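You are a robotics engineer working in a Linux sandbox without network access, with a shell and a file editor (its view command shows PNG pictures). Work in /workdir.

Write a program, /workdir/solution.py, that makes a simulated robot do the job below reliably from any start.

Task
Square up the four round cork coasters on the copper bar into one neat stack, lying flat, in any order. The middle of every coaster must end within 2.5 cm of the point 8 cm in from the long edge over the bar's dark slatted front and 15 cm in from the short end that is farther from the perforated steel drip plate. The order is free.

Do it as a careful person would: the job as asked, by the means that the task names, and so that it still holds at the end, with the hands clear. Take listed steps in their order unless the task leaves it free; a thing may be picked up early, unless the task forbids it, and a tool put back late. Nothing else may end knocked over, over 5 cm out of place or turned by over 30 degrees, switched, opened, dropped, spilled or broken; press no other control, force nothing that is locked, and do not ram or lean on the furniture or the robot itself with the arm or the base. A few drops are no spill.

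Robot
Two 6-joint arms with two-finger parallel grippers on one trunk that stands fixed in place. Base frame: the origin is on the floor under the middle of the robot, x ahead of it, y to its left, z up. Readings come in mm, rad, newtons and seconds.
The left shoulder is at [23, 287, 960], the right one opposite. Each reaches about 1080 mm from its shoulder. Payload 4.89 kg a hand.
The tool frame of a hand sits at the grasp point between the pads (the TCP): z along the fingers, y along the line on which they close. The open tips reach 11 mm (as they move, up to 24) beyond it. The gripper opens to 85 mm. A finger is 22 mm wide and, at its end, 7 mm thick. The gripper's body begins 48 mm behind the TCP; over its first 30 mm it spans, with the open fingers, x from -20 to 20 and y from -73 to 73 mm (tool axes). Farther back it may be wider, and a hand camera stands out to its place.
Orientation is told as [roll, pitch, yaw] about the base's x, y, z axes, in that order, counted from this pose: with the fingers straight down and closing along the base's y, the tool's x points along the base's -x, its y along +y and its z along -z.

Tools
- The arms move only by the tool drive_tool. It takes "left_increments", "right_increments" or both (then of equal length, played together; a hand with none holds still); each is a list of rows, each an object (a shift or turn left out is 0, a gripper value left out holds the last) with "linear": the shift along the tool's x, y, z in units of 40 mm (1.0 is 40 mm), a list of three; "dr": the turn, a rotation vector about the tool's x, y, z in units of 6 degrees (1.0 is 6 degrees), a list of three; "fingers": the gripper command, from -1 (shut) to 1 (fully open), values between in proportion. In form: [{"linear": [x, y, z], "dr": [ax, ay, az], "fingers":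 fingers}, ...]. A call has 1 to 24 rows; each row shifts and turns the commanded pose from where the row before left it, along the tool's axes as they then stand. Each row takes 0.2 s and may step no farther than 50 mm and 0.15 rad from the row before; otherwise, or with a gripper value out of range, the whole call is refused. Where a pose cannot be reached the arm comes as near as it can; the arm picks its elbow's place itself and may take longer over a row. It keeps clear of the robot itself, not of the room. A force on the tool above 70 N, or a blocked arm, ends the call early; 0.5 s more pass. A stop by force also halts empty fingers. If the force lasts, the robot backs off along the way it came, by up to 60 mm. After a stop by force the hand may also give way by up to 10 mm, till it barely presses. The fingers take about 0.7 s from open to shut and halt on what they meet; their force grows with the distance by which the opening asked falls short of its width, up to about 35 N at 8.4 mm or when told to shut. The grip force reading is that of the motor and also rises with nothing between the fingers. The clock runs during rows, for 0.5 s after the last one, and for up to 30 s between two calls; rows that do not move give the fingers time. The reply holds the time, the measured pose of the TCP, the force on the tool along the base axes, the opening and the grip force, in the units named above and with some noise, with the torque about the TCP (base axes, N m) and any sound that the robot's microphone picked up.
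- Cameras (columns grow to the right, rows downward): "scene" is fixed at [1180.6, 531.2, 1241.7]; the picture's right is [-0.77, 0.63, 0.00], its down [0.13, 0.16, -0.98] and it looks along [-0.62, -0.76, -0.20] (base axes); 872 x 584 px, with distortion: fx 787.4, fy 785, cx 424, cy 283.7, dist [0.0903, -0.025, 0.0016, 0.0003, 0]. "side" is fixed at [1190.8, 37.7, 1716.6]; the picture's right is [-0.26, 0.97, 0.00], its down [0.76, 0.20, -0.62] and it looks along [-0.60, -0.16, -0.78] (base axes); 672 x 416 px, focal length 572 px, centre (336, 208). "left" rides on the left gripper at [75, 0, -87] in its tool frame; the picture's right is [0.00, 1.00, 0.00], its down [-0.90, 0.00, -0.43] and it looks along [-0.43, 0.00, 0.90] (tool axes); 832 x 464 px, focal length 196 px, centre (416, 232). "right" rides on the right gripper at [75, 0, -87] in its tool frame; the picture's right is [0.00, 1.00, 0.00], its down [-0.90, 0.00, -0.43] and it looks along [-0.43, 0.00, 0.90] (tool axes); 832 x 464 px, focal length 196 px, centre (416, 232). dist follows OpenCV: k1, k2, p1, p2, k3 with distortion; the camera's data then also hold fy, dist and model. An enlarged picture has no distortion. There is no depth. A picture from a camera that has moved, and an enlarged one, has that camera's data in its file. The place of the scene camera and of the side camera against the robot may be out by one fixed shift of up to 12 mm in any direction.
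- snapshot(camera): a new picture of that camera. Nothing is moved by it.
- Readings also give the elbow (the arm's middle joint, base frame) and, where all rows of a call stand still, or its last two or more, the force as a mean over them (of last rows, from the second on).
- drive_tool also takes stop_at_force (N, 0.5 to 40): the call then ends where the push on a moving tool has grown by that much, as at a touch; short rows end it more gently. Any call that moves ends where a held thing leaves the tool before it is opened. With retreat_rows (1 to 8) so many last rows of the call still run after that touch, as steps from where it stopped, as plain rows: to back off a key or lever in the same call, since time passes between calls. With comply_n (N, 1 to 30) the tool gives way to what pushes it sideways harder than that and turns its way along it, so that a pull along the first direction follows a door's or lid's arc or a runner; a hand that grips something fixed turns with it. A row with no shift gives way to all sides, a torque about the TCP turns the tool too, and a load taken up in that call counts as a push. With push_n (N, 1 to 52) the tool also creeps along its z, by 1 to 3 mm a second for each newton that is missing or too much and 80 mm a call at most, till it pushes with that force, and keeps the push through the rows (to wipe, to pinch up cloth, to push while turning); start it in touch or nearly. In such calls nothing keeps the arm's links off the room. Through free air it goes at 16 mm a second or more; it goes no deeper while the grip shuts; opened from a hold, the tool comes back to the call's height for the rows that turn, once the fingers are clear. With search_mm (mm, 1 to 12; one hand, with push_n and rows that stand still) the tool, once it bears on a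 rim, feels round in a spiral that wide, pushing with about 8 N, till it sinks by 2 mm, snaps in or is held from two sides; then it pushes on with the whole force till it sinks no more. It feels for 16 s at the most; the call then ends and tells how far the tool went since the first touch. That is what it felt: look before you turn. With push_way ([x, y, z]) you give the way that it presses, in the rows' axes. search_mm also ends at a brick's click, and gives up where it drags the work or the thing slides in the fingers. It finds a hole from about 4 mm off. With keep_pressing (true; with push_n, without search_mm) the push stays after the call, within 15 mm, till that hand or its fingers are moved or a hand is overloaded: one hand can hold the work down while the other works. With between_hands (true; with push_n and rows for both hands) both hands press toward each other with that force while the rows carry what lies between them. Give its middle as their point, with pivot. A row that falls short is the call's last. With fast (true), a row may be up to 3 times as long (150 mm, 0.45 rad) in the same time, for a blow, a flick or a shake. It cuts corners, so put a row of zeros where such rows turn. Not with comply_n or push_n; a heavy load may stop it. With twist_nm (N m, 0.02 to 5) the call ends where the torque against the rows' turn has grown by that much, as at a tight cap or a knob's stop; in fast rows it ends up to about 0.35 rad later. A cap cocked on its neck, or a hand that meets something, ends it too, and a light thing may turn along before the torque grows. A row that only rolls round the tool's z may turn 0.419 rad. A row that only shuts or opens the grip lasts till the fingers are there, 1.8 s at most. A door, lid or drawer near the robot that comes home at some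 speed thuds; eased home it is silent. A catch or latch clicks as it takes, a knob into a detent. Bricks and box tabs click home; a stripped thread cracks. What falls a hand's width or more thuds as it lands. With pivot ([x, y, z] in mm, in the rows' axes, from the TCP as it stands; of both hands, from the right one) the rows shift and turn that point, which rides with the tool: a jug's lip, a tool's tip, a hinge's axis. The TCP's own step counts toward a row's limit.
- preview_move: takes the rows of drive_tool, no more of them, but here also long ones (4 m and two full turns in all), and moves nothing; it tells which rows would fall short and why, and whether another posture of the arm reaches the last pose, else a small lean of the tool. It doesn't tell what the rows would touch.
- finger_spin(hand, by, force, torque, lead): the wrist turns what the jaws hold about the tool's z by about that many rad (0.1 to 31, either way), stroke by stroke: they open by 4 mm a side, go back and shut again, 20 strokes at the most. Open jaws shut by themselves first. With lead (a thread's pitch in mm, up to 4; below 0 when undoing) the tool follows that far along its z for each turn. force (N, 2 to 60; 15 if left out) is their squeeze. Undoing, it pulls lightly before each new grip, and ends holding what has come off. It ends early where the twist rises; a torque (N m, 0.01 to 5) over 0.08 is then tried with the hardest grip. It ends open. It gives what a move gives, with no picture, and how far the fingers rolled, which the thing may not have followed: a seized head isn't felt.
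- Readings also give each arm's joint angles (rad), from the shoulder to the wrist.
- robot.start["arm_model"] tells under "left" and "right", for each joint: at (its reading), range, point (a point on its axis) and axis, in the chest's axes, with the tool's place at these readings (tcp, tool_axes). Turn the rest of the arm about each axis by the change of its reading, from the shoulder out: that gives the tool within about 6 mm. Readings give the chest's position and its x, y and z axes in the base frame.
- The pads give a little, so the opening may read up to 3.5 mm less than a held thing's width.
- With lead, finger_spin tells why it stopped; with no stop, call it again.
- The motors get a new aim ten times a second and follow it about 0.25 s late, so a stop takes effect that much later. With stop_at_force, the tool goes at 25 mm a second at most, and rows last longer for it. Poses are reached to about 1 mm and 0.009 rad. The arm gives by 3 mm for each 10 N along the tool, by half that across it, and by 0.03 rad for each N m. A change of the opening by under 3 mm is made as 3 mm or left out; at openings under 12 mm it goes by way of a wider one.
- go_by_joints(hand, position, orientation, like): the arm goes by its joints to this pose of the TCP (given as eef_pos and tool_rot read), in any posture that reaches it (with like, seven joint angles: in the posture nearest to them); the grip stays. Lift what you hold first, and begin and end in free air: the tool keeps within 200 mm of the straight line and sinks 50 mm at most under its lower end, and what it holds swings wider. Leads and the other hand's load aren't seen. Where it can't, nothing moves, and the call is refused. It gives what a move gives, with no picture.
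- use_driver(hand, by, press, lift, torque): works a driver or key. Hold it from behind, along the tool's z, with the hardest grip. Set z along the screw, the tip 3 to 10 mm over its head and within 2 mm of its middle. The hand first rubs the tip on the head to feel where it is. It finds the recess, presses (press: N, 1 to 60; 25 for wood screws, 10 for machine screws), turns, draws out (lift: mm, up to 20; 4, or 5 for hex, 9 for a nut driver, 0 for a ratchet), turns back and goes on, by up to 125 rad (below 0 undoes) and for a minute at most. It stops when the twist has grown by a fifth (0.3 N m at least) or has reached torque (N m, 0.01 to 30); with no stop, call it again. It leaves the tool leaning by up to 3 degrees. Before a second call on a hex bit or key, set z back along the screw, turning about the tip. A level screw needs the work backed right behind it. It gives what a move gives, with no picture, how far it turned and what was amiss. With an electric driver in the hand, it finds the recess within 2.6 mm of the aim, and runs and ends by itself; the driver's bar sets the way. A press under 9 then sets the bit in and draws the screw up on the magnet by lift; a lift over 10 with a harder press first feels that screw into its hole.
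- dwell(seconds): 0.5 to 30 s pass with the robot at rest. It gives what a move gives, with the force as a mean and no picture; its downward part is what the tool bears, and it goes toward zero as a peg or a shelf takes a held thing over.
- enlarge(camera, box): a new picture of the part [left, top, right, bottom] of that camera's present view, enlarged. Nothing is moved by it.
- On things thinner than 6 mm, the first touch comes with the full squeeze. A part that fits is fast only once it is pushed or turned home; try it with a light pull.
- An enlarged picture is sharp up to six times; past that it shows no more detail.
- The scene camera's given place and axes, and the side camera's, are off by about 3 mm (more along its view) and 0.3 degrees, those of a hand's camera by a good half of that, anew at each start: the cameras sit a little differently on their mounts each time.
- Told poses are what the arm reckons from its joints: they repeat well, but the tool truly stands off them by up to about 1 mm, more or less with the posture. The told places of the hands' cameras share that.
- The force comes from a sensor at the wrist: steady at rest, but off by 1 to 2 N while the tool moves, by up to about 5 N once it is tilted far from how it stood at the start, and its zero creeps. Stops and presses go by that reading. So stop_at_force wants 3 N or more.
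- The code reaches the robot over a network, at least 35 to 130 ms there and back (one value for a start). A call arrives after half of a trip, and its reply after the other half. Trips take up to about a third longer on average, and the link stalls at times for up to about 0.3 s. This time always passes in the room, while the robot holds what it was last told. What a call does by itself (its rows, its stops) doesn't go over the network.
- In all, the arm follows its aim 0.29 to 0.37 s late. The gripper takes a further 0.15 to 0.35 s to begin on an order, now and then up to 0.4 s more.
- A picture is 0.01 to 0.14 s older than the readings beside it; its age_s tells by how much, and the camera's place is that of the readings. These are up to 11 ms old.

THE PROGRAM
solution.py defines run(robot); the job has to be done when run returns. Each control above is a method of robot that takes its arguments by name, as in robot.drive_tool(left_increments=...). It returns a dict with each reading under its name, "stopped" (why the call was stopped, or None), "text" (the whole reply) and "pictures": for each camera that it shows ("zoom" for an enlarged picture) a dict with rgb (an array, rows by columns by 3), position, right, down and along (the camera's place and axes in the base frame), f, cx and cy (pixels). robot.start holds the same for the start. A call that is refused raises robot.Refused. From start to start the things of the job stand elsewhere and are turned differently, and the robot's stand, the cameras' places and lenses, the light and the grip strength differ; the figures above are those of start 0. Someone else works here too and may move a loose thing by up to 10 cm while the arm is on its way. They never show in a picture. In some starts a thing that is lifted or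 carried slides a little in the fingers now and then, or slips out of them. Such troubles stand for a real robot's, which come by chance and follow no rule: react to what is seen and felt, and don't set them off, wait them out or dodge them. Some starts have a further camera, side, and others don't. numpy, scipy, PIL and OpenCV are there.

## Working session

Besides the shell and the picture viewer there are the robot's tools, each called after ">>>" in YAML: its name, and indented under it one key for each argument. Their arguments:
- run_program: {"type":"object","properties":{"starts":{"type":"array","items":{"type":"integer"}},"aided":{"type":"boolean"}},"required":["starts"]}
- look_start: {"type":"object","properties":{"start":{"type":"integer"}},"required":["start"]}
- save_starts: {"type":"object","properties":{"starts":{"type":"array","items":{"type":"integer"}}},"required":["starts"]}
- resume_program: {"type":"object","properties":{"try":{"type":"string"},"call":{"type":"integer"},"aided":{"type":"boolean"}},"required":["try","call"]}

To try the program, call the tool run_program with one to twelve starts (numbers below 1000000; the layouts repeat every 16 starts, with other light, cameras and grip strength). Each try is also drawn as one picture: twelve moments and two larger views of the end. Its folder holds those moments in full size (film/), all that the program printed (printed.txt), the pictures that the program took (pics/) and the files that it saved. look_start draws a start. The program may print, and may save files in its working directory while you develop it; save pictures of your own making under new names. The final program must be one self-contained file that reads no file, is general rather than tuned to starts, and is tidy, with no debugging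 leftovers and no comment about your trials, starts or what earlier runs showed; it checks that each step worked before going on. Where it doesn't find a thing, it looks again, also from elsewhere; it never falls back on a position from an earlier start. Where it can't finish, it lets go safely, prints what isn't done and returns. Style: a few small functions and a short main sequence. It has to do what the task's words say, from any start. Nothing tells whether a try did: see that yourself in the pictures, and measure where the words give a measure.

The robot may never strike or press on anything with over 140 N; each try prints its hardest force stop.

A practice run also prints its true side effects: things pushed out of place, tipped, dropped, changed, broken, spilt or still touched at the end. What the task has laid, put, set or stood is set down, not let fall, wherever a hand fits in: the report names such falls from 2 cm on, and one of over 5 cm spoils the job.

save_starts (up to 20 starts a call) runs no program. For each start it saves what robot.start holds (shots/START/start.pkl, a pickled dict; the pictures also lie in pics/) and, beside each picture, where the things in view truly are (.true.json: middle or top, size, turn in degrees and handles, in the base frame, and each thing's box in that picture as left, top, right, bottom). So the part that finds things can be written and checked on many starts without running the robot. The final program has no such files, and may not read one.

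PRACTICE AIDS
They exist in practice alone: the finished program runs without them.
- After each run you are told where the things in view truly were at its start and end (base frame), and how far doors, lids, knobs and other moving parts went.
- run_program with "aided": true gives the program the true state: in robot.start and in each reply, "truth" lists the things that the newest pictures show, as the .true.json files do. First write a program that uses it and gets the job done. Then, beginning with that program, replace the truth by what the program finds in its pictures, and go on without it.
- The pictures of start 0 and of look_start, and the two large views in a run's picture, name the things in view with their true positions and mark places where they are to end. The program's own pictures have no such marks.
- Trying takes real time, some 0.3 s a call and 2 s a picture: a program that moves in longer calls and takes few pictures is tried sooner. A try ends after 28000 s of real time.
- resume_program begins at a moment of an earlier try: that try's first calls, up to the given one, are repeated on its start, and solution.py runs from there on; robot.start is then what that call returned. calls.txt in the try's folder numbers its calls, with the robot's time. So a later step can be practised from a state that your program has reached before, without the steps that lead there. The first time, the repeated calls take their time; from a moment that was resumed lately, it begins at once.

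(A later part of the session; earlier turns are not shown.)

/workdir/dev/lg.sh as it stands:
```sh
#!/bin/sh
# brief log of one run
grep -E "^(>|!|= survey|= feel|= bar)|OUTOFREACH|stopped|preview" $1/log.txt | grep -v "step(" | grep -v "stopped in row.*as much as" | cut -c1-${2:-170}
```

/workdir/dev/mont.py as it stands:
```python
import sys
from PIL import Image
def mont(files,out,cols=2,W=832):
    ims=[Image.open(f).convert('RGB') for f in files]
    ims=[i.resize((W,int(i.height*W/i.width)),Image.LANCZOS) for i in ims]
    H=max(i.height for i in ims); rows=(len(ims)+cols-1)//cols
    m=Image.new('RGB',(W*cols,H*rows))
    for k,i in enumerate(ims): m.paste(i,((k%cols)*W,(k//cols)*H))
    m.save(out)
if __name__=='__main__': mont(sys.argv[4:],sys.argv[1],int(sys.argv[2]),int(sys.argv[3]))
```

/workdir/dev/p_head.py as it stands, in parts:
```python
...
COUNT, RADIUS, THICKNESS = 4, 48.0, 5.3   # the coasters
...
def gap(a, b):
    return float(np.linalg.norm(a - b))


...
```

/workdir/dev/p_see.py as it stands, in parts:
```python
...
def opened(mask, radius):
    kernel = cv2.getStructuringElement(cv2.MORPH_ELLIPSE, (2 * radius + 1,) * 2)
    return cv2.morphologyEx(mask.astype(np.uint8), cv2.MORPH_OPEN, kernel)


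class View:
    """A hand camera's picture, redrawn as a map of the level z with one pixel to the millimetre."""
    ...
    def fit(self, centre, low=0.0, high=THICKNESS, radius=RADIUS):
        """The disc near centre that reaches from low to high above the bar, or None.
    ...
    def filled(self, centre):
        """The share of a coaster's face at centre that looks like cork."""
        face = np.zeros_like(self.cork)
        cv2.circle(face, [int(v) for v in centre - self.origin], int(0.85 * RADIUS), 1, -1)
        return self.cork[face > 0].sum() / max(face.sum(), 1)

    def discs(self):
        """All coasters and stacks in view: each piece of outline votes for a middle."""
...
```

>>> run_program:
  starts: [17,18,19,21,22,23,26,28]
  aided: true

```text
start 17: the program ran to its end; ended at 339 s after 207 calls; force stops 0; side effects: none; picture: runs/008_start17/film.png
truly, at the start (base frame, mm): coaster middle [820.0, 20.0, 948.0], turned -90.0 degrees; copper bar top top [1060.0, -575.0, 945.0], turned -90.0 degrees; cork coaster middle [814.0, -102.0, 947.0], turned -93.0 degrees; cork coaster middle [834.0, -262.0, 947.0], turned 179.0 degrees; cork coaster middle [932.0, -69.0, 947.0], turned -179.0 degrees
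truly, at the end (base frame, mm): coaster middle [814.0, 196.0, 948.0], turned -90.0 degrees; copper bar top top [1060.0, -575.0, 945.0], turned -90.0 degrees; cork coaster middle [812.0, 195.0, 953.0], turned -96.0 degrees; cork coaster middle [812.0, 195.0, 958.0], turned 179.0 degrees; cork coaster middle [812.0, 195.0, 963.0], turned 179.0 degrees
t 338.8 calls 207 steps 9 []

start 18: the program ran to its end; ended at 345 s after 207 calls; force stops 0; side effects: none; picture: runs/008_start18/film.png
truly, at the start (base frame, mm): coaster middle [799.0, 71.0, 948.0], turned -122.0 degrees; cork coaster middle [770.0, -60.0, 947.0], turned -90.0 degrees; cork coaster middle [802.0, -306.0, 947.0], turned 54.0 degrees; cork coaster middle [880.0, -60.0, 947.0], turned -90.0 degrees
truly, at the end (base frame, mm): coaster middle [760.0, 248.0, 948.0], turned -121.0 degrees; copper bar top top [1010.0, -525.0, 945.0], turned -90.0 degrees; cork coaster middle [759.0, 249.0, 953.0], turned -82.0 degrees; cork coaster middle [759.0, 246.0, 958.0], turned 44.0 degrees; cork coaster middle [759.0, 245.0, 963.0], turned -92.0 degrees
t 344.9 calls 207 steps 9 []

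start 19: the program ran to its end; ended at 623 s after 384 calls; force stops 0; side effects: none; picture: runs/008_start19/film.png
truly, at the start (base frame, mm): coaster middle [845.0, 71.0, 948.0], turned -171.0 degrees; cork coaster middle [820.0, -110.0, 947.0], turned -90.0 degrees; cork coaster middle [815.0, -265.0, 947.0], turned -51.0 degrees; cork coaster middle [930.0, -110.0, 947.0], turned -90.0 degrees
truly, at the end (base frame, mm): coaster middle [811.0, 199.0, 948.0], turned -171.0 degrees; copper bar top top [1060.0, -575.0, 945.0], turned -90.0 degrees; cork coaster middle [810.0, 198.0, 953.0], turned -92.0 degrees; cork coaster middle [811.0, 198.0, 958.0], turned -55.0 degrees; cork coaster middle [811.0, 198.0, 963.0], turned -93.0 degrees
truly, parts that move: kitchen scale tare button slides from 0 (shut) to 2 (open) mm: -0 at the start, -0 to -0 on the way, -0 at the end
t 622.9 calls 384 steps 18 ['! sight(., ., [ 819.1 -109. ], 10) Setback a coaster is not where it was expected', '! slide(., Stroke(right [ 819. -110.]->[748.  49.] lean45 yaw114)) Setback a coaster is no', '! sight(., ., [775.  171.1], 10) Setback a coaster is not where it was expected', '! slide(., Stroke(left [774. 172.]->[809. 198.] lean0 yaw37), 10.2) Setback a coaster is n', '! slide_stack(., []) Setback a coaster is not where it was expected', '! sight(., ., [775.2 170.9], 10) Setback a coaster is not where it was expected', '! slide(., Stroke(left [774. 172.]->[809. 198.] lean0 yaw37), 10.1) Setback a coaster is n', '! slide_stack(., []) Setback a coaster is not where it was expected']

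start 21: the program ran to its end; ended at 323 s after 201 calls; force stops 0; side effects: none; picture: runs/008_start21/film.png
truly, at the start (base frame, mm): coaster middle [790.0, 171.0, 948.0], turned -177.0 degrees; copper bar top top [1010.0, -525.0, 945.0], turned -90.0 degrees; cork coaster middle [744.0, -14.0, 947.0], turned 174.0 degrees; cork coaster middle [770.0, -190.0, 947.0], turned -90.0 degrees; cork coaster middle [880.0, -60.0, 947.0], turned -90.0 degrees
truly, at the end (base frame, mm): coaster middle [761.0, 242.0, 948.0], turned -177.0 degrees; copper bar top top [1010.0, -525.0, 945.0], turned -90.0 degrees; cork coaster middle [759.0, 242.0, 953.0], turned 175.0 degrees; cork coaster middle [760.0, 241.0, 958.0], turned -92.0 degrees; cork coaster middle [760.0, 241.0, 963.0], turned -92.0 degrees
truly, parts that move: kitchen scale tare button slides from 0 (shut) to 2 (open) mm: -0 at the start, -0 to -0 on the way, -0 at the end
t 323.0 calls 201 steps 9 []

start 22: the program ran to its end; ended at 350 s after 221 calls; force stops 0; side effects: none; picture: runs/008_start22/film.png
truly, at the start (base frame, mm): coaster middle [870.0, 20.0, 948.0], turned -90.0 degrees; cork coaster middle [863.0, -113.0, 947.0], turned 170.0 degrees; cork coaster middle [888.0, -267.0, 947.0], turned -6.0 degrees; cork coaster middle [995.0, -81.0, 947.0], turned -177.0 degrees
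truly, at the end (base frame, mm): coaster middle [862.0, 205.0, 948.0], turned -86.0 degrees; copper bar top top [1110.0, -575.0, 945.0], turned -90.0 degrees; cork coaster middle [860.0, 206.0, 953.0], turned 174.0 degrees; cork coaster middle [859.0, 203.0, 958.0], turned -4.0 degrees; cork coaster middle [859.0, 204.0, 963.0], turned -170.0 degrees
t 350.2 calls 221 steps 10 ['! sight(., ., [ 864.3 -112. ], 10) Setback a coaster is not where it was expected', '! slide(., Stroke(right [ 864. -112.]->[799. -22.] lean45 yaw126)) Setback a coaster is no']

start 23: the program ran to its end; ended at 397 s after 245 calls; force stops 0; side effects: none; picture: runs/008_start23/film.png
truly, at the start (base frame, mm): coaster middle [837.0, 54.0, 948.0], turned 94.0 degrees; cork coaster middle [820.0, -110.0, 947.0], turned -90.0 degrees; cork coaster middle [829.0, -320.0, 947.0], turned 158.0 degrees; cork coaster middle [956.0, -92.0, 947.0], turned -5.0 degrees
truly, at the end (base frame, mm): coaster middle [810.0, 198.0, 948.0], turned 93.0 degrees; copper bar top top [1060.0, -575.0, 945.0], turned -90.0 degrees; cork coaster middle [809.0, 199.0, 953.0], turned -85.0 degrees; cork coaster middle [809.0, 197.0, 958.0], turned 153.0 degrees; cork coaster middle [809.0, 198.0, 963.0], turned -7.0 degrees
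truly, parts that move: kitchen scale tare button slides from 0 (shut) to 2 (open) mm: -0 at the start, -0 to -0 on the way, -0 at the end
t 396.6 calls 245 steps 11 ['! sight(., ., [776.8 169.8], 10) Setback a coaster is not where it was expected', '! slide(., Stroke(left [776. 170.]->[809. 197.] lean0 yaw40), 10.0) Setback a coaster is n', '! slide_stack(., []) Setback a coaster is not where it was expected', '! sight(., ., [776.7 169.7], 10) Setback a coaster is not where it was expected', '! slide(., Stroke(left [776. 170.]->[809. 197.] lean0 yaw39), 10.2) Setback a coaster is n', '! slide_stack(., []) Setback a coaster is not where it was expected']

start 26: the program ran to its end; ended at 1436 s after 729 calls; force stops 0; side effects: none; picture: runs/008_start26/film.png
truly, at the start (base frame, mm): coaster middle [751.0, 117.0, 948.0], turned -12.0 degrees; copper bar top top [1010.0, -525.0, 945.0], turned -90.0 degrees; cork coaster middle [741.0, -32.0, 947.0], turned -23.0 degrees; cork coaster middle [800.0, -213.0, 947.0], turned 72.0 degrees; cork coaster middle [880.0, -60.0, 947.0], turned -90.0 degrees
truly, at the end (base frame, mm): coaster middle [751.0, 125.0, 948.0], turned -11.0 degrees; copper bar top top [1010.0, -525.0, 945.0], turned -90.0 degrees; cork coaster middle [789.0, 12.0, 947.0], turned -17.0 degrees; cork coaster middle [800.0, -213.0, 947.0], turned 72.0 degrees; cork coaster middle [880.0, -60.0, 947.0], turned -90.0 degrees
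The coasters are not stacked at their place: the fingers came down on something.
t 1435.6 calls 729 steps 40 ['! slide(., Stroke(left [768.  19.]->[779. -40.] lean0 yaw-80), 9.0) Setback the fingers ca', '! slide_stack(., [[ 802.4 -213.6], [883.  -58.9], [752.5 120.5]]) Setback the fingers came', '! slide(., Stroke(left [768.  24.]->[779. -35.] lean0 yaw-80), 9.0) Setback the fingers ca', '! slide_stack(., [[ 802.4 -213.5], [883.1 -58.9], [752.2 125.6]]) Setback the fingers came']

start 28: the program ran to its end; ended at 352 s after 207 calls; force stops 0; side effects: none; picture: runs/008_start28/film.png
truly, at the start (base frame, mm): coaster middle [850.0, -13.0, 948.0], turned 35.0 degrees; copper bar top top [1060.0, -625.0, 945.0], turned -90.0 degrees; cork coaster middle [820.0, -160.0, 947.0], turned -90.0 degrees; cork coaster middle [850.0, -377.0, 947.0], turned -98.0 degrees; cork coaster middle [930.0, -160.0, 947.0], turned -90.0 degrees
truly, at the end (base frame, mm): coaster middle [811.0, 153.0, 948.0], turned 32.0 degrees; copper bar top top [1060.0, -625.0, 945.0], turned -90.0 degrees; cork coaster middle [810.0, 154.0, 953.0], turned -81.0 degrees; cork coaster middle [809.0, 151.0, 958.0], turned -94.0 degrees; cork coaster middle [809.0, 151.0, 963.0], turned -91.0 degrees
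t 352.1 calls 207 steps 9 []
```

```bash
cd /workdir; sed -i 's/stopped in row.\*push on/stopped in row.*as much as/' dev/lg.sh; grep -v "^  [0-9]* t=" runs/008_start26/log.txt | cut -c1-200 | head -50; echo; dev/lg.sh runs/008_start26 | sed -n '20,60p' | cut -c1-130
```

```text
  4 snap right [(751.0, 117.0, 948.0, 0), (741.0, -32.0, 947.0, 0), (800.0, -213.0, 947.0, 0), (880.0, -60.0, 947.0, 0)]
= level_by_size(.) 946.1
= bar(.) Bar([681.9 403. ] -0.38 z946.1)
= coasters(., .) [Disc([ 801.8 -212.5] r47.0 a1.00 b0.9), Disc([882.5 -58.5] r46.9 a1.00 b1.0), Disc([741.7 -30.3] r47.1 a1.00 b0.9), Disc([751.8 120.3] r50.5 a1.00 b0.8)]
= feel(., [726.6 352.7], 940.1, 14) 945.6
  13 snap right [(751.0, 117.0, 948.0, 0), (741.0, -32.0, 947.0, 0), (800.0, -213.0, 947.0, 0), (880.0, -60.0, 947.0, 0)]
= bar(.) Bar([682.8 403.5] -0.38 z945.6)
  15 snap right [(751.0, 117.0, 948.0, 0), (741.0, -32.0, 947.0, 0), (800.0, -213.0, 947.0, 0), (880.0, -60.0, 947.0, 0)]
= coasters(., .) [Disc([ 802.1 -213.7] r47.2 a1.00 b0.8), Disc([882.8 -59. ] r47.5 a0.82 b14.6), Disc([742.4 -30.2] r47.1 a0.83 b5.4)]
= feel(., [742.4 -30.2], 945.6, 21.2) 950.4
  22 snap left [(751.0, 117.0, 948.0, 0), (741.0, -32.0, 947.0, 0), (800.0, -213.0, 947.0, 0), (880.0, -60.0, 947.0, 0)]
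= sight(., ., [742.4 -30.2], 30) Disc([741.  -29.4] r46.3 a1.00 b1.2)
  25 snap right [(751.0, 117.0, 948.0, 0), (741.0, -32.0, 947.0, 0), (800.0, -213.0, 947.0, 0), (880.0, -60.0, 947.0, 0)]
= coasters(., .) [Disc([883.  -60.5] r47.3 a1.00 b0.7), Disc([ 801.8 -214.7] r46.9 a1.00 b1.1), Disc([742.3 -31.9] r46.6 a1.00 b2.0), Disc([752.  119.2] r50.8 a1.00 b0.5)]
= survey(.) [[883.  -60.5], [ 801.8 -214.7], [752.  119.2]]
> slide_stack(., [[883.  -60.5], [ 801.8 -214.7], [752.  119.2]])
> slide(., Stroke(left [742. -32.]->[788.   7.] lean0 yaw40), 9.0)
  29 snap left [(751.0, 117.0, 948.0, 0), (741.0, -32.0, 947.0, 0), (800.0, -213.0, 947.0, 0), (880.0, -60.0, 947.0, 0)]
= sight(., ., [742.3 -31.9], 15) Disc([741.1 -30.5] r46.0 a1.00 b1.0)
= touch_down(., [699.1 -65.8 963.    0.    0.   40. ], [ 0.  0. -1.]) -0.2
  34 snap left [(751.0, 117.0, 948.0, 0), (741.0, -32.0, 947.0, 0), (800.0, -213.0, 947.0, 0), (880.0, -60.0, 947.0, 0)]
= sight(., ., [741.1 -30.5], 10) Disc([740.8 -31. ] r45.5 a0.93 b1.4)
= step(.) False
  41 snap right [(751.0, 117.0, 948.0, 0), (786.0, 5.0, 947.0, 0), (800.0, -213.0, 947.0, 0), (880.0, -60.0, 947.0, 0)]
= coasters(., .) [Disc([ 802.4 -213.2] r47.0 a1.00 b0.8), Disc([788.1   7.4] r47.5 a1.00 b0.6), Disc([883.1 -58.5] r47.3 a0.90 b5.8), Disc([752.4 121.1] r50.8 a1.00 b0.6)]
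= survey(.) [[ 802.4 -213.2], [883.1 -58.5], [752.4 121.1]]
> slide_stack(., [[ 802.4 -213.2], [883.1 -58.5], [752.4 121.1]])
> slide(., Stroke(left [788.   7.]->[742. -31.] lean45 yaw-140), 9.0)
  46 snap left [(751.0, 117.0, 948.0, 0), (786.0, 5.0, 947.0, 0), (800.0, -213.0, 947.0, 0), (880.0, -60.0, 947.0, 0)]
= sight(., ., [788.1   7.4], 15) Disc([788.8   5.7] r46.3 a1.00 b0.5)
= touch_down(., [ 820.4   32.2  965.7   34.5   28.9 -140. ], [ 0.5  0.5 -0.7]) 0.1
  51 snap left [(751.0, 117.0, 948.0, 0), (786.0, 5.0, 947.0, 0), (800.0, -213.0, 947.0, 0), (880.0, -60.0, 947.0, 0)]
= sight(., ., [788.8   5.7], 10) Disc([786.4   3.8] r48.0 a0.40 b0.8)
= step(.) False
  59 snap right [(751.0, 117.0, 948.0, 0), (742.0, -31.0, 947.0, 0), (800.0, -213.0, 947.0, 0), (880.0, -60.0, 947.0, 0)]
= coasters(., .) [Disc([ 802.2 -213.4] r47.0 a1.00 b0.8), Disc([882.9 -58.8] r47.2 a0.88 b7.8), Disc([743.1 -29.7] r47.2 a1.00 b1.2), Disc([752.2 120.7] r50.8 a1.00 b0.8)]
= survey(.) [[ 802.2 -213.4], [882.9 -58.8], [752.2 120.7]]
> slide_stack(., [[ 802.2 -213.4], [882.9 -58.8], [752.2 120.7]])
> slide(., Stroke(left [743. -30.]->[789.   9.] lean0 yaw40), 9.0)
  63 snap left [(751.0, 117.0, 948.0, 0), (742.0, -31.0, 947.0, 0), (800.0, -213.0, 947.0, 0), (880.0, -60.0, 947.0, 0)]
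= sight(., ., [743.1 -29.7], 15) Disc([741.7 -29.7] r46.0 a1.00 b1.2)
= touch_down(., [699.7 -65.  963.    0.    0.   40. ], [ 0.  0. -1.]) -0.1
  68 snap left [(751.0, 117.0, 948.0, 0), (742.0, -31.0, 947.0, 0), (800.0, -213.0, 947.0, 0), (880.0, -60.0, 947.0, 0)]
= sight(., ., [741.7 -29.7], 10) Disc([741.4 -29.9] r45.6 a0.93 b1.3)
= step(.) False
  75 snap right [(751.0, 117.0, 948.0, 0), (788.0, 7.0, 947.0, 0), (800.0, -213.0, 947.0, 0), (880.0, -60.0, 947.0, 0)]
= coasters(., .) [Disc([ 802.  -213.6] r47.0 a1.00 b0.9), Disc([789.5   8.6] r47.5 a1.00 b0.7), Disc([882.7 -59. ] r47.2 a0.85 b11.7), Disc([752.2 120.6] r50.8 a0.94 b0.6)]
= survey(.) [[ 802.  -213.6], [882.7 -59. ], [752.2 120.6]]
> slide_stack(., [[ 802.  -213.6], [882.7 -59. ], [752.2 120.6]])
> slide(., Stroke(left [790.   9.]->[744. -30.] lean45 yaw-140), 9.0)

> slide(., Stroke(left [745. -30.]->[791.   9.] lean0 yaw40), 9.0)
= survey(.) [[ 802.1 -214. ], [882.9 -59.3], [752.1 120.2]]
> slide_stack(., [[ 802.1 -214. ], [882.9 -59.3], [752.1 120.2]])
> slide(., Stroke(left [791.   9.]->[734. -11.] lean45 yaw-160), 9.0)
= survey(.) [[ 802.1 -213.7], [882.8 -59.2], [752.3 120.4]]
> slide_stack(., [[ 802.1 -213.7], [882.8 -59.2], [752.3 120.4]])
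> slide(., Stroke(left [734. -11.]->[790.  10.] lean0 yaw20), 9.0)
= survey(.) [[ 802.2 -213.5], [882.9 -58.9], [752.3 120.6]]
> slide_stack(., [[ 802.2 -213.5], [882.9 -58.9], [752.3 120.6]])
> slide(., Stroke(left [791.  11.]->[735. -10.] lean45 yaw-160), 9.0)
= survey(.) [[ 802.3 -213.9], [883.  -59.2], [752.4 120.5]]
> slide_stack(., [[ 802.3 -213.9], [883.  -59.2], [752.4 120.5]])
> slide(., Stroke(left [735. -10.]->[792.  11.] lean0 yaw20), 9.0)
= survey(.) [[ 802.3 -213.6], [883.  -58.8], [752.3 120.8]]
> slide_stack(., [[ 802.3 -213.6], [883.  -58.8], [752.3 120.8]])
> slide(., Stroke(left [791.  12.]->[735.  -9.] lean45 yaw-160), 9.0)
= survey(.) [[ 802.3 -213.7], [882.5 -59. ], [752.2 120.5]]
> slide_stack(., [[ 802.3 -213.7], [882.5 -59. ], [752.2 120.5]])
> slide(., Stroke(left [735.  -9.]->[791.  12.] lean0 yaw20), 9.0)
= survey(.) [[ 802.2 -213.6], [882.8 -59. ], [752.3 120.5]]
> slide_stack(., [[ 802.2 -213.6], [882.8 -59. ], [752.3 120.5]])
> slide(., Stroke(left [791.  11.]->[734.  -9.] lean45 yaw-160), 9.0)
= survey(.) [[ 801.9 -213.9], [882.8 -59.2], [752.1 120.3]]
> slide_stack(., [[ 801.9 -213.9], [882.8 -59.2], [752.1 120.3]])
> slide(., Stroke(left [735.  -9.]->[791.  11.] lean0 yaw20), 9.0)
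= survey(.) [[ 802.  -213.3], [882.2 -58.8], [752.1 120.7]]
> slide_stack(., [[ 802.  -213.3], [882.2 -58.8], [752.1 120.7]])
> slide(., Stroke(left [790.  13.]->[734.  -8.] lean45 yaw-160), 9.0)
= survey(.) [[ 802.1 -213.6], [882.7 -59. ], [752.3 120.5]]
> slide_stack(., [[ 802.1 -213.6], [882.7 -59. ], [752.3 120.5]])
> slide(., Stroke(left [733.  -7.]->[790.  13.] lean0 yaw20), 9.0)
= survey(.) [[ 802.3 -213.8], [882.9 -59. ], [752.3 120.4]]
> slide_stack(., [[ 802.3 -213.8], [882.9 -59. ], [752.3 120.4]])
> slide(., Stroke(left [789.  14.]->[733.  -6.] lean45 yaw-160), 9.0)
= survey(.) [[ 802.2 -213.7], [882.9 -59. ], [752.2 120.7]]
> slide_stack(., [[ 802.2 -213.7], [882.9 -59. ], [752.2 120.7]])
> slide(., Stroke(left [732.  -7.]->[789.  14.] lean0 yaw20), 9.0)
= survey(.) [[ 802.2 -213.4], [882.7 -59. ], [752.3 120.3]]
> slide_stack(., [[ 802.2 -213.4], [882.7 -59. ], [752.3 120.3]])
  325 preview left hand would fall short: row 7, 8, 9, 10, 11, 12, 13, 14, 15, 16, 17, 18, 19, 20, 21, 22, 23, 24 (row 7: joint 6 
> slide(., Stroke(left [788.  16.]->[728.  16.] lean45 yaw-180), 9.0)
```

```bash
cd /workdir; for s in 19 22 23; do echo == $s; grep -B3 -E "^! sight" runs/008_start$s/log.txt | grep -E "snap|^!" | cut -c1-170 | head -8; done
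```

```text
== 19
  44 snap right [(772.0, 172.0, 948.0, 0), (790.0, -44.0, 947.0, 0), (815.0, -265.0, 947.0, 0), (930.0, -110.0, 947.0, 0)]
! sight(., ., [ 819.1 -109. ], 10) Setback a coaster is not where it was expected
  200 snap left [(775.0, 172.0, 948.0, 0), (774.0, 172.0, 953.0, 0), (775.0, 172.0, 958.0, 0), (775.0, 172.0, 963.0, 0)]
! sight(., ., [775.  171.1], 10) Setback a coaster is not where it was expected
  221 snap left [(775.0, 172.0, 948.0, 0), (774.0, 172.0, 953.0, 0), (775.0, 172.0, 958.0, 0), (775.0, 172.0, 963.0, 0)]
! sight(., ., [775.2 170.9], 10) Setback a coaster is not where it was expected
  242 snap left [(775.0, 172.0, 948.0, 0), (774.0, 172.0, 953.0, 0), (775.0, 172.0, 958.0, 0), (775.0, 172.0, 963.0, 0)]
! sight(., ., [775. 171.], 10) Setback a coaster is not where it was expected
== 22
  46 snap right [(825.0, 178.0, 948.0, 0), (863.0, -44.0, 947.0, 0), (888.0, -267.0, 947.0, 0), (995.0, -81.0, 947.0, 0)]
! sight(., ., [ 864.3 -112. ], 10) Setback a coaster is not where it was expected
== 23
  187 snap left [(776.0, 171.0, 948.0, 0), (776.0, 172.0, 953.0, 0), (776.0, 169.0, 958.0, 0), (777.0, 170.0, 963.0, 0)]
! sight(., ., [776.8 169.8], 10) Setback a coaster is not where it was expected
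  208 snap left [(776.0, 171.0, 948.0, 0), (776.0, 172.0, 953.0, 0), (776.0, 169.0, 958.0, 0), (777.0, 170.0, 963.0, 0)]
! sight(., ., [776.7 169.7], 10) Setback a coaster is not where it was expected
```

```bash
cd /workdir; cat > dev/lp.py <<'E'
import json, numpy as np
from PIL import Image
exec(open('/workdir/dev/p_head.py').read()+open('/workdir/dev/p_see.py').read())
np.set_printoptions(precision=1,suppress=True,linewidth=200)
def load(run,n):
    import glob
    f=glob.glob(f'/workdir/runs/{run}/pics/{n:03d}_*.png')[0]
    p=json.load(open(f[:-3]+'json')); p['rgb']=np.array(Image.open(f).convert('RGB')); return p
def mapped(p,z,xy,half=110):
    v=View(p,z)
    f,cx,cy=p['f'],p['cx'],p['cy']; lens=np.array([[f,0,cx-.5],[0,f,cy-.5],[0,0,1]]); ax=np.array([p['right'],p['down'],p['along']])
    plane=np.column_stack([(1,0,0),(0,1,0),np.append(v.origin,z)-v.eye])
    rgb=cv2.warpPerspective(p['rgb'],lens@ax@plane,(700,1400),flags=cv2.INTER_LINEAR|cv2.WARP_INVERSE_MAP)
    o=rgb.copy(); 
    for c in v.outlines: o[c[:,1].astype(int),c[:,0].astype(int)]=(0,0,255)
    i,j=(np.array(xy)-v.origin).astype(int); pad=lambda a: np.pad(a,((half,half),(half,half),(0,0)))
    return v,cv2.resize(pad(o)[j:j+2*half,i:i+2*half],None,fx=2,fy=2,interpolation=cv2.INTER_NEAREST)
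E
cat runs/008_start26/pics/015_right.json; python3 - <<'E'
exec(open('/workdir/dev/lp.py').read())
ims=[]
for run,n,xy,h in [('008_start26',15,(751,117),5.3),('008_start26',15,(880,-60),5.3),('008_start19',200,(775,172),21),('008_start23',187,(776,171),21)]:
    v,im=mapped(load(run,n),945,xy); ims.append(im); print(v.fit(np.array(xy,float),0,h),v.filled(np.array(xy,float)))
Image.fromarray(np.hstack(ims)).save('/tmp/a.png')
E
python3 dev/mont.py /tmp/b.png 2 880 runs/008_start26/pics/015_right.png runs/008_start19/pics/200_left.png; python3 dev/mont.py /tmp/m1.png 1 1500 /tmp/b.png /tmp/a.png
```

```text
cat: runs/008_start26/pics/015_right.json: No such file or directory
Traceback (most recent call last):
  File "<stdin>", line 4, in <module>
  File "<string>", line 7, in load
IndexError: list index out of range
Traceback (most recent call last):
  File "/workdir/dev/mont.py", line 10, in <module>
    if __name__=='__main__': mont(sys.argv[4:],sys.argv[1],int(sys.argv[2]),int(sys.argv[3]))
                             ~~~~^^^^^^^^^^^^^^^^^^^^^^^^^^^^^^^^^^^^^^^^^^^^^^^^^^^^^^^^^^^^
  File "/workdir/dev/mont.py", line 4, in mont
    ims=[Image.open(f).convert('RGB') for f in files]
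         ~~~~~~~~~~^^^
FileNotFoundError: [Errno 2] No such file or directory: 'runs/008_start26/pics/015_right.png'
Traceback (most recent call last):
  File "/workdir/dev/mont.py", line 10, in <module>
    if __name__=='__main__': mont(sys.argv[4:],sys.argv[1],int(sys.argv[2]),int(sys.argv[3]))
                             ~~~~^^^^^^^^^^^^^^^^^^^^^^^^^^^^^^^^^^^^^^^^^^^^^^^^^^^^^^^^^^^^
  File "/workdir/dev/mont.py", line 4, in mont
    ims=[Image.open(f).convert('RGB') for f in files]
         ~~~~~~~~~~^^^
FileNotFoundError: [Errno 2] No such file or directory: '/tmp/b.png'
```

View /tmp/m1.png

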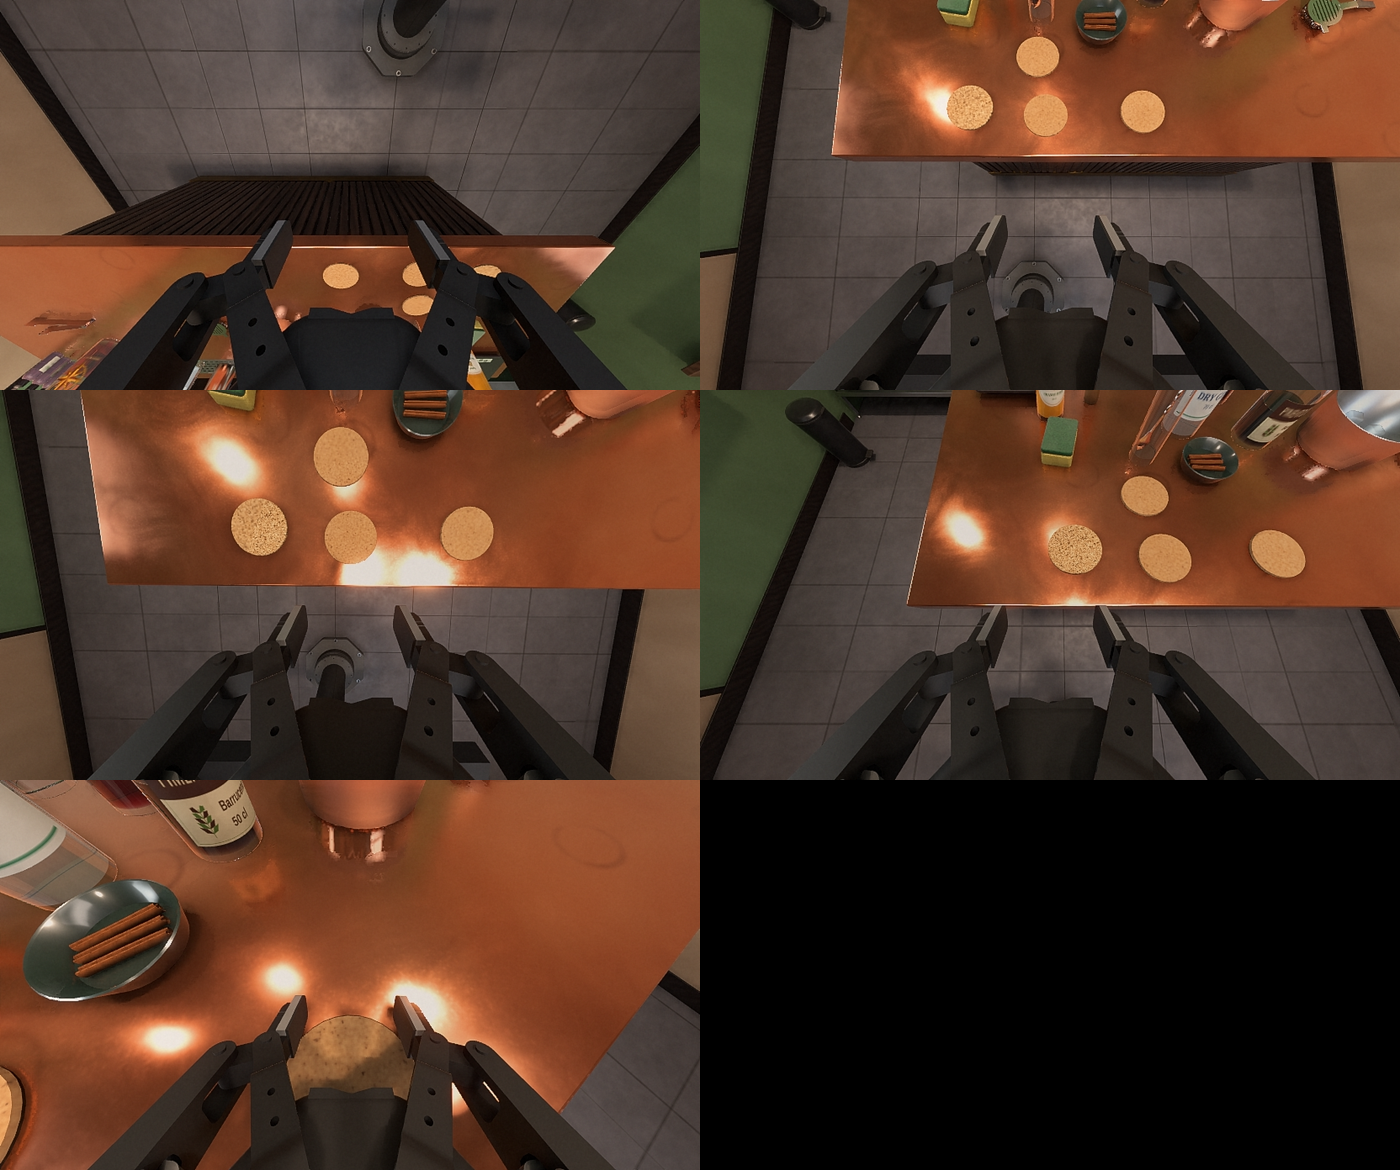

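```bash
cd /workdir; ls runs/008_start26/pics | head -24 | tr '\n' ' '; ls runs/008_start26/pics | wc -l; ls runs/008_start19/pics | grep png | tr '\n' ' '; head -20 runs/008_start26/calls.txt; cat runs/008_start19/pics/$(ls runs/008_start19/pics | grep json | sed -n 6p)
```

```text
000_left.json 000_left.png 000_right.json 000_right.png 000_scene.json 000_scene.png 000_side.json 000_side.png 005_right.json 005_right.png 017_right.json 017_right.png 019_right.json 019_right.png 029_left.json 029_left.png 033_right.json 033_right.png 038_left.json 038_left.png 044_left.json 044_left.png 053_right.json 053_right.png 260
000_left.png 000_right.png 000_scene.png 000_side.png 005_right.png 018_right.png 020_right.png 026_left.png 033_left.png 036_left.png 045_right.png 050_right.png 057_right.png 063_right.png 068_right.png 075_right.png 082_right.png 091_right.png 097_right.png 109_right.png 117_left.png 124_right.png 130_right.png 133_right.png 139_right.png 148_right.png 153_right.png 165_right.png 173_left.png 180_right.png 185_right.png 187_right.png 190_right.png 196_right.png 204_right.png 209_right.png 220_right.png 228_left.png 231_left.png 237_left.png 243_right.png 251_left.png 254_left.png 260_left.png 266_right.png 274_left.png 277_left.png 282_left.png 289_right.png 296_left.png 299_left.png 305_left.png 311_right.png 319_left.png 322_left.png 327_left.png 334_right.png 341_left.png 344_left.png 349_left.png 356_right.png 363_left.png 366_left.png 372_left.png 378_right.png 386_left.png 389_left.png 394_left.png 400_right.png 408_left.png 411_left.png 416_left.png 423_right.png 431_left.png 1 3.5 s drive_tool
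2 7.2 s drive_tool
3 10.7 s drive_tool
4 10.7 s snapshot
5 14.3 s drive_tool
6 18.0 s drive_tool
7 19.3 s drive_tool
8 20.7 s drive_tool
9 23.4 s drive_tool
10 24.9 s drive_tool
11 28.5 s drive_tool
12 32.0 s drive_tool
13 32.0 s snapshot
14 33.0 s drive_tool
15 33.0 s snapshot
16 36.5 s drive_tool
17 40.4 s drive_tool
18 41.6 s drive_tool
19 43.1 s drive_tool
20 46.5 s drive_tool
{"position": [748.7, -69.5, 1255.6], "right": [-0.0013, -1.0, 0.0024], "down": [-0.9954, 0.0015, 0.0959], "along": [-0.0959, -0.0023, -0.9954], "f": 196.2, "cx": 416.0, "cy": 232.0, "age_s": 0.05}
```

```bash
cd /workdir; python3 - <<'E'
s=open('dev/lp.py').read()
a=s.index('def load'); b=s.index('def mapped')
s=s[:a]+'''import glob,re
def snaps(run):
    """call number -> (png path, truth list)"""
    L=[l for l in open(f'/workdir/runs/{run}/log.txt') if re.match(r'  \\d+ snap',l)]
    F=sorted((f for f in glob.glob(f'/workdir/runs/{run}/pics/*.png') if '/000_' not in f),key=lambda f:int(f.split('/')[-1].split('_')[0]))
    return {int(l.split()[0]):(f,eval(l[l.index('['):])) for l,f in zip(L,F)}
def read(f):
    p=json.load(open(f[:-3]+'json')); p['rgb']=np.array(Image.open(f).convert('RGB')); return p
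def load(run,n): return read(snaps(run)[n][0])
'''+s[b:]
open('dev/lp.py','w').write(s)
E
python3 - <<'E'
exec(open('/workdir/dev/lp.py').read())
ims=[]
for run,n,xy,h in [('008_start26',15,(751,117),5.3),('008_start26',15,(880,-60),5.3),('008_start19',200,(775,172),21),('008_start23',187,(776,171),21)]:
    v,im=mapped(load(run,n),945,xy); ims.append(im); print(v.fit(np.array(xy,float),0,h),v.filled(np.array(xy,float)))
a=np.hstack(ims); b=np.hstack([load('008_start26',15)['rgb'],load('008_start19',200)['rgb']])
a=cv2.resize(a,(b.shape[1],a.shape[0]*b.shape[1]//a.shape[1]))
Image.fromarray(np.vstack([b,a])).save('/tmp/m1.png')
E
```

```text
Disc(centre=array([749.1, 122.2]), radius=np.float64(48.0), arc=0.20833333333333334, bulge=np.float64(6.086136492502568)) 0.3315422885572139
Disc(centre=array([883.2, -59.1]), radius=np.float64(47.564172169305806), arc=0.8194444444444444, bulge=np.float64(14.426825505976979)) 1.0
Disc(centre=array([790.8, 178.7]), radius=np.float64(48.0), arc=0.2638888888888889, bulge=np.float64(7.272264004290527)) 0.8877611940298508
Disc(centre=array([785.9, 175.9]), radius=np.float64(48.0), arc=0.3055555555555556, bulge=np.float64(6.354073980087961)) 0.946865671641791
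```

View /tmp/m1.png

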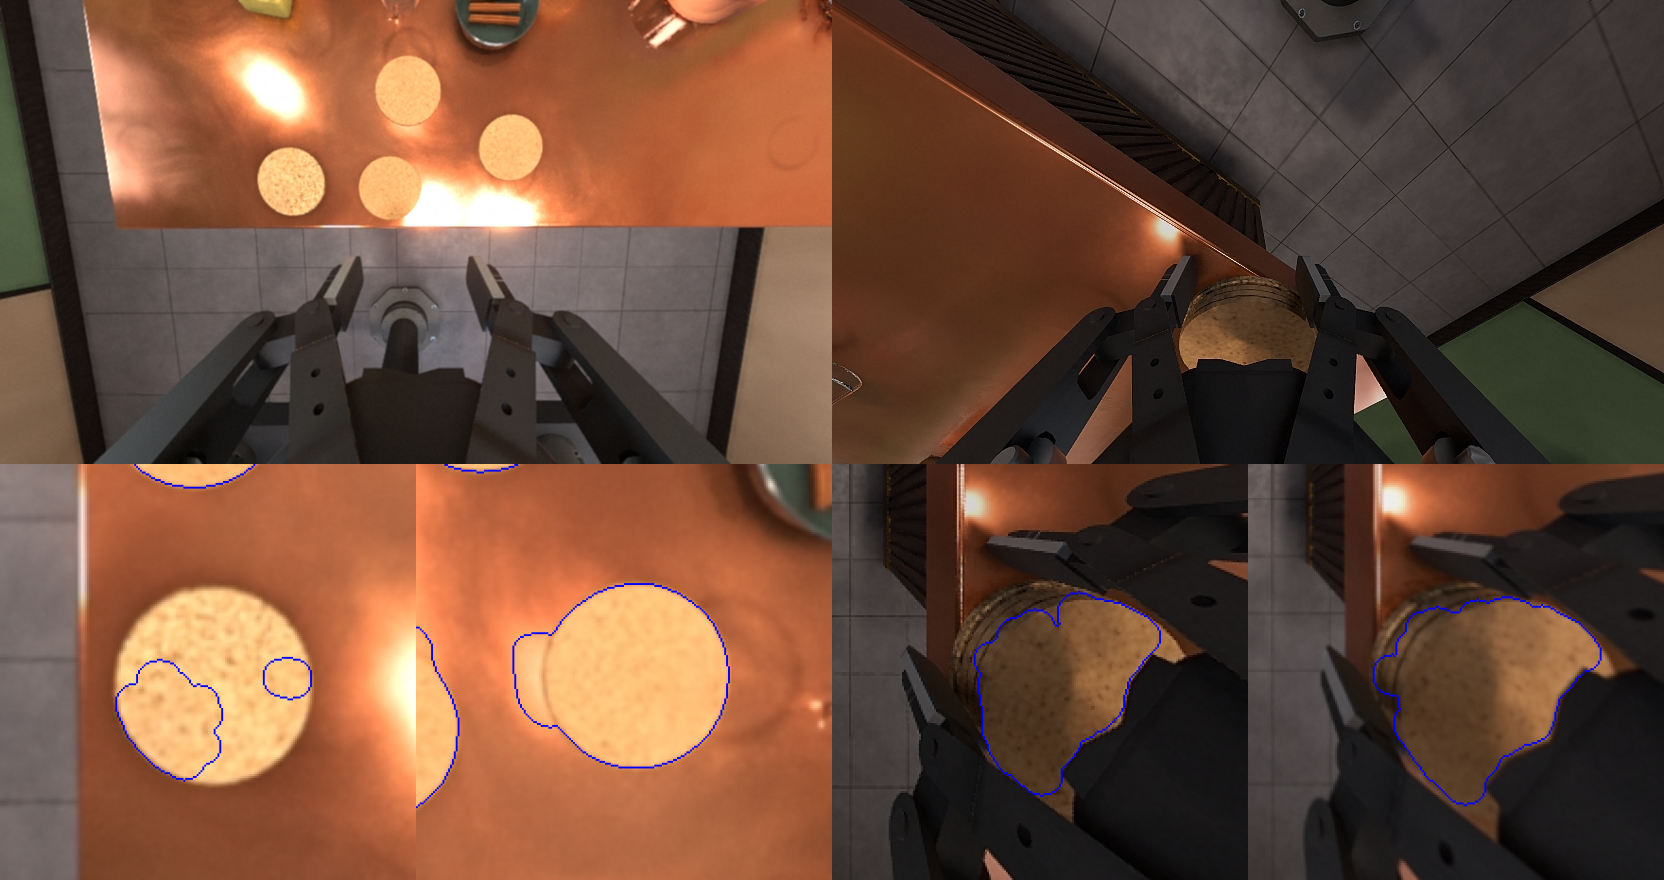

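```bash
cd /workdir; cat > dev/ev.py <<'E'
import sys,pickle
from multiprocessing import Pool
exec(open('/workdir/dev/lp.py').read())
def variant(sat,lo,hi,med,dark,rad):
    def sort_colours(self, rgb):
        r, g, b = rgb.transpose(2, 0, 1)
        hue = np.degrees(np.arctan2(np.sqrt(3) * (g - b), 2 * r - g - b))
        warm = (r - b > 0.36 * r) & (r > 40) & (hue > 5) & (hue < 50)
        tone = np.percentile(hue[warm], 35)
        light = np.median(r[warm & (hue < tone + 3)])
        m=((r-b>sat*r)&(r>dark)&(hue > tone + lo) & (hue < tone + hi)).astype(np.uint8)
        if med: m=cv2.medianBlur(m,med)
        self.cork = opened(m, rad)
        self.top = opened((warm & (r > 0.4 * light)) | (r > 1.15 * light), 2)
        self.clutter = opened((g > r) & (r < light), 2)
    return sort_colours
def clusters(T):
    out=[]
    for t in T:
        for c in out:
            if gap(np.array(t[:2]),np.array(c[0][:2]))<12: c.append(t); break
        else: out.append([t])
    return [(np.mean([t[:2] for t in c],0),len(c)) for c in out]
def items():
    I=[]
    for d in sorted(glob.glob('/workdir/runs/0*/log.txt')):
        run=d.split('/')[-2]
        for k,(n,(f,T)) in enumerate(snaps(run).items()):
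            if len(T)==4 and k<45 and max(t[2] for t in T)-min(t[2] for t in T)<17:
                C=clusters(T)
                if all(gap(a[0],b[0])>95 for a in C for b in C if a is not b): I.append((run,n,f,C))
    return I
def one(a):
    (run,n,f,C),var=a
    if var: View.sort_colours=variant(*var)
    p=read(f); v=View(p,945)
    if p['position'][2]>1240 and 'right' in f:
        D=[d for d in v.discs() if 650<d.centre[0]<1150 and -800<d.centre[1]<420]
        E=[min([gap(c,d.centre) for d in D]+[99]) for c,k in C]
        return ('over',run,n,sum(e>20 for e in E),len(D)-sum(e<=20 for e in E),max([e for e,(c,k) in zip(E,C) if e<=20 and k==1]+[0]),min([d.arc for d in D]+[1]))
    c,k=min(C,key=lambda c:gap(c[0],v.eye[:2]+np.array(p['along'][:2])*(v.eye[2]-945)))
    d=v.fit(c+(3,-3),0,k*THICKNESS)
    return ('near' if v.eye[2]<1110 else 'hover',run,n,k,gap(d.centre,c) if d else 99,d.arc if d else 0,v.filled(d.centre) if d else 0,d.bulge if d else 0)
if __name__=='__main__':
    I=items(); print(len(I))
    for var in eval(sys.argv[1]):
        with Pool(8) as P: R=P.map(one,[(i,var) for i in I])
        O=[r for r in R if r[0]=='over']
        print(var,'over',len(O),'miss',[r[1:3] for r in O if r[3]][:6],'extra',[r[1:3] for r in O if r[4]][:6],'err %.1f'%max(r[5] for r in O),'arc',np.round(np.percentile([r[6] for r in O],[0,5]),2).tolist())
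        for kind in('hover','near'):
            for many in(False,True):
                S=[r for r in R if r[0]==kind and (r[3]>1)==many]
                if S: print('   ',kind,'stack' if many else 'one',len(S),'err',np.round(np.percentile([r[4] for r in S],[50,95,100]),1).tolist(),'arc',np.round(np.percentile([r[5] for r in S],[0,5]),2).tolist(),'fill %.2f'%min(r[6] for r in S),'bulge %.1f'%max(r[7] for r in S),max(S,key=lambda r:r[4])[1:3])
E
nproc; cd dev; time OMP_NUM_THREADS=1 python3 ev.py "[(0.36,6,20,0,40,10),(0.30,6,26,7,25,10),(0.33,6,23,9,25,10),(0.30,7,26,7,15,12)]"
```

```text
2
335
(0.36, 6, 20, 0, 40, 10) over 137 miss [('008_start22', 4), ('008_start26', 15), ('008_start26', 93)] extra [] err 5.0 arc [0.64, 0.79]
    hover one 49 err [1.7, 2.7, 3.1] arc [0.93, 0.94] fill 1.00 bulge 3.1 ('008_start26', 100)
    hover stack 47 err [2.5, 5.4, 6.3] arc [0.92, 0.95] fill 1.00 bulge 3.0 ('008_start22', 197)
    near one 90 err [2.6, 4.4, 6.9] arc [0.24, 0.28] fill 0.45 bulge 4.8 ('008_start19', 27)
    near stack 12 err [2.5, 14.8, 17.4] arc [0.19, 0.21] fill 0.89 bulge 7.4 ('008_start19', 200)
(0.3, 6, 26, 7, 25, 10) over 137 miss [('008_start22', 4)] extra [] err 4.9 arc [0.61, 0.72]
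    hover one 49 err [1.8, 2.8, 3.0] arc [0.88, 0.9] fill 1.00 bulge 6.8 ('008_start26', 100)
    hover stack 47 err [2.6, 5.3, 6.1] arc [0.88, 0.93] fill 1.00 bulge 4.2 ('008_start22', 197)
    near one 90 err [2.9, 5.6, 7.4] arc [0.24, 0.29] fill 0.46 bulge 24.0 ('008_start23', 46)
    near stack 12 err [1.7, 3.2, 3.4] arc [0.35, 0.39] fill 0.99 bulge 5.4 ('008_start23', 208)
(0.33, 6, 23, 9, 25, 10) over 137 miss [('008_start22', 4)] extra [('008_start23', 13)] err 5.0 arc [0.4, 0.69]
    hover one 49 err [1.8, 2.8, 3.0] arc [0.89, 0.92] fill 1.00 bulge 5.0 ('008_start26', 100)
    hover stack 47 err [2.5, 5.3, 6.2] arc [0.86, 0.93] fill 1.00 bulge 4.1 ('008_start22', 197)
    near one 90 err [2.9, 5.2, 7.3] arc [0.24, 0.28] fill 0.47 bulge 22.9 ('008_start23', 46)
    near stack 12 err [1.7, 3.2, 3.5] arc [0.42, 0.43] fill 0.99 bulge 5.6 ('008_start23', 208)
(0.3, 7, 26, 7, 15, 12) over 137 miss [('008_start22', 4)] extra [('008_start23', 193)] err 4.8 arc [0.43, 0.68]
    hover one 49 err [1.7, 2.9, 3.1] arc [0.9, 0.91] fill 1.00 bulge 6.4 ('008_start26', 46)
    hover stack 47 err [2.4, 5.3, 6.2] arc [0.79, 0.85] fill 1.00 bulge 2.9 ('008_start22', 197)
    near one 90 err [2.9, 5.4, 7.7] arc [0.17, 0.26] fill 0.43 bulge 12.8 ('008_start19', 27)
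    near stack 12 err [3.2, 20.8, 22.7] arc [0.17, 0.17] fill 0.79 bulge 17.3 ('008_start23', 229)
real	1m5.168s
user	1m58.772s
sys	0m8.021s
```

```bash
cd /workdir/dev; python3 - <<'E'
exec(open('ev.py').read().split("if __name__")[0])
View.sort_colours=variant(0.30,6,26,7,25,10)
ims=[]
for run,n,xy in [('008_start26',15,(751,117)),('008_start26',15,(880,-60)),('008_start26',15,(741,-32)),('008_start19',200,(775,172)),('008_start23',13,(900,-100)),('008_start23',46,(800,-90)),('008_start22',4,(995,-81)),('008_start26',100,(790,10))]:
    v,im=mapped(load(run,n),945,xy); ims.append(im)
Image.fromarray(np.vstack([np.hstack(ims[:4]),np.hstack(ims[4:])])).save('/tmp/m1.png')
p=load('008_start26',15); rgb=p['rgb']
for name,(u,v) in dict(c100=(291,181),c96=(408,90),halo=(408,133),bar=(600,150),halo2=(300,120)).items(): print(name,rgb[v-3:v+4,u-3:u+4].reshape(-1,3).mean(0))
E
```

```text
c100 [252.6 206.8 135.5]
c96 [253.6 191.7 119.3]
halo [254.9 185.6 123.6]
bar [171.9  95.   58.2]
halo2 [254.2 188.6 126.2]
```

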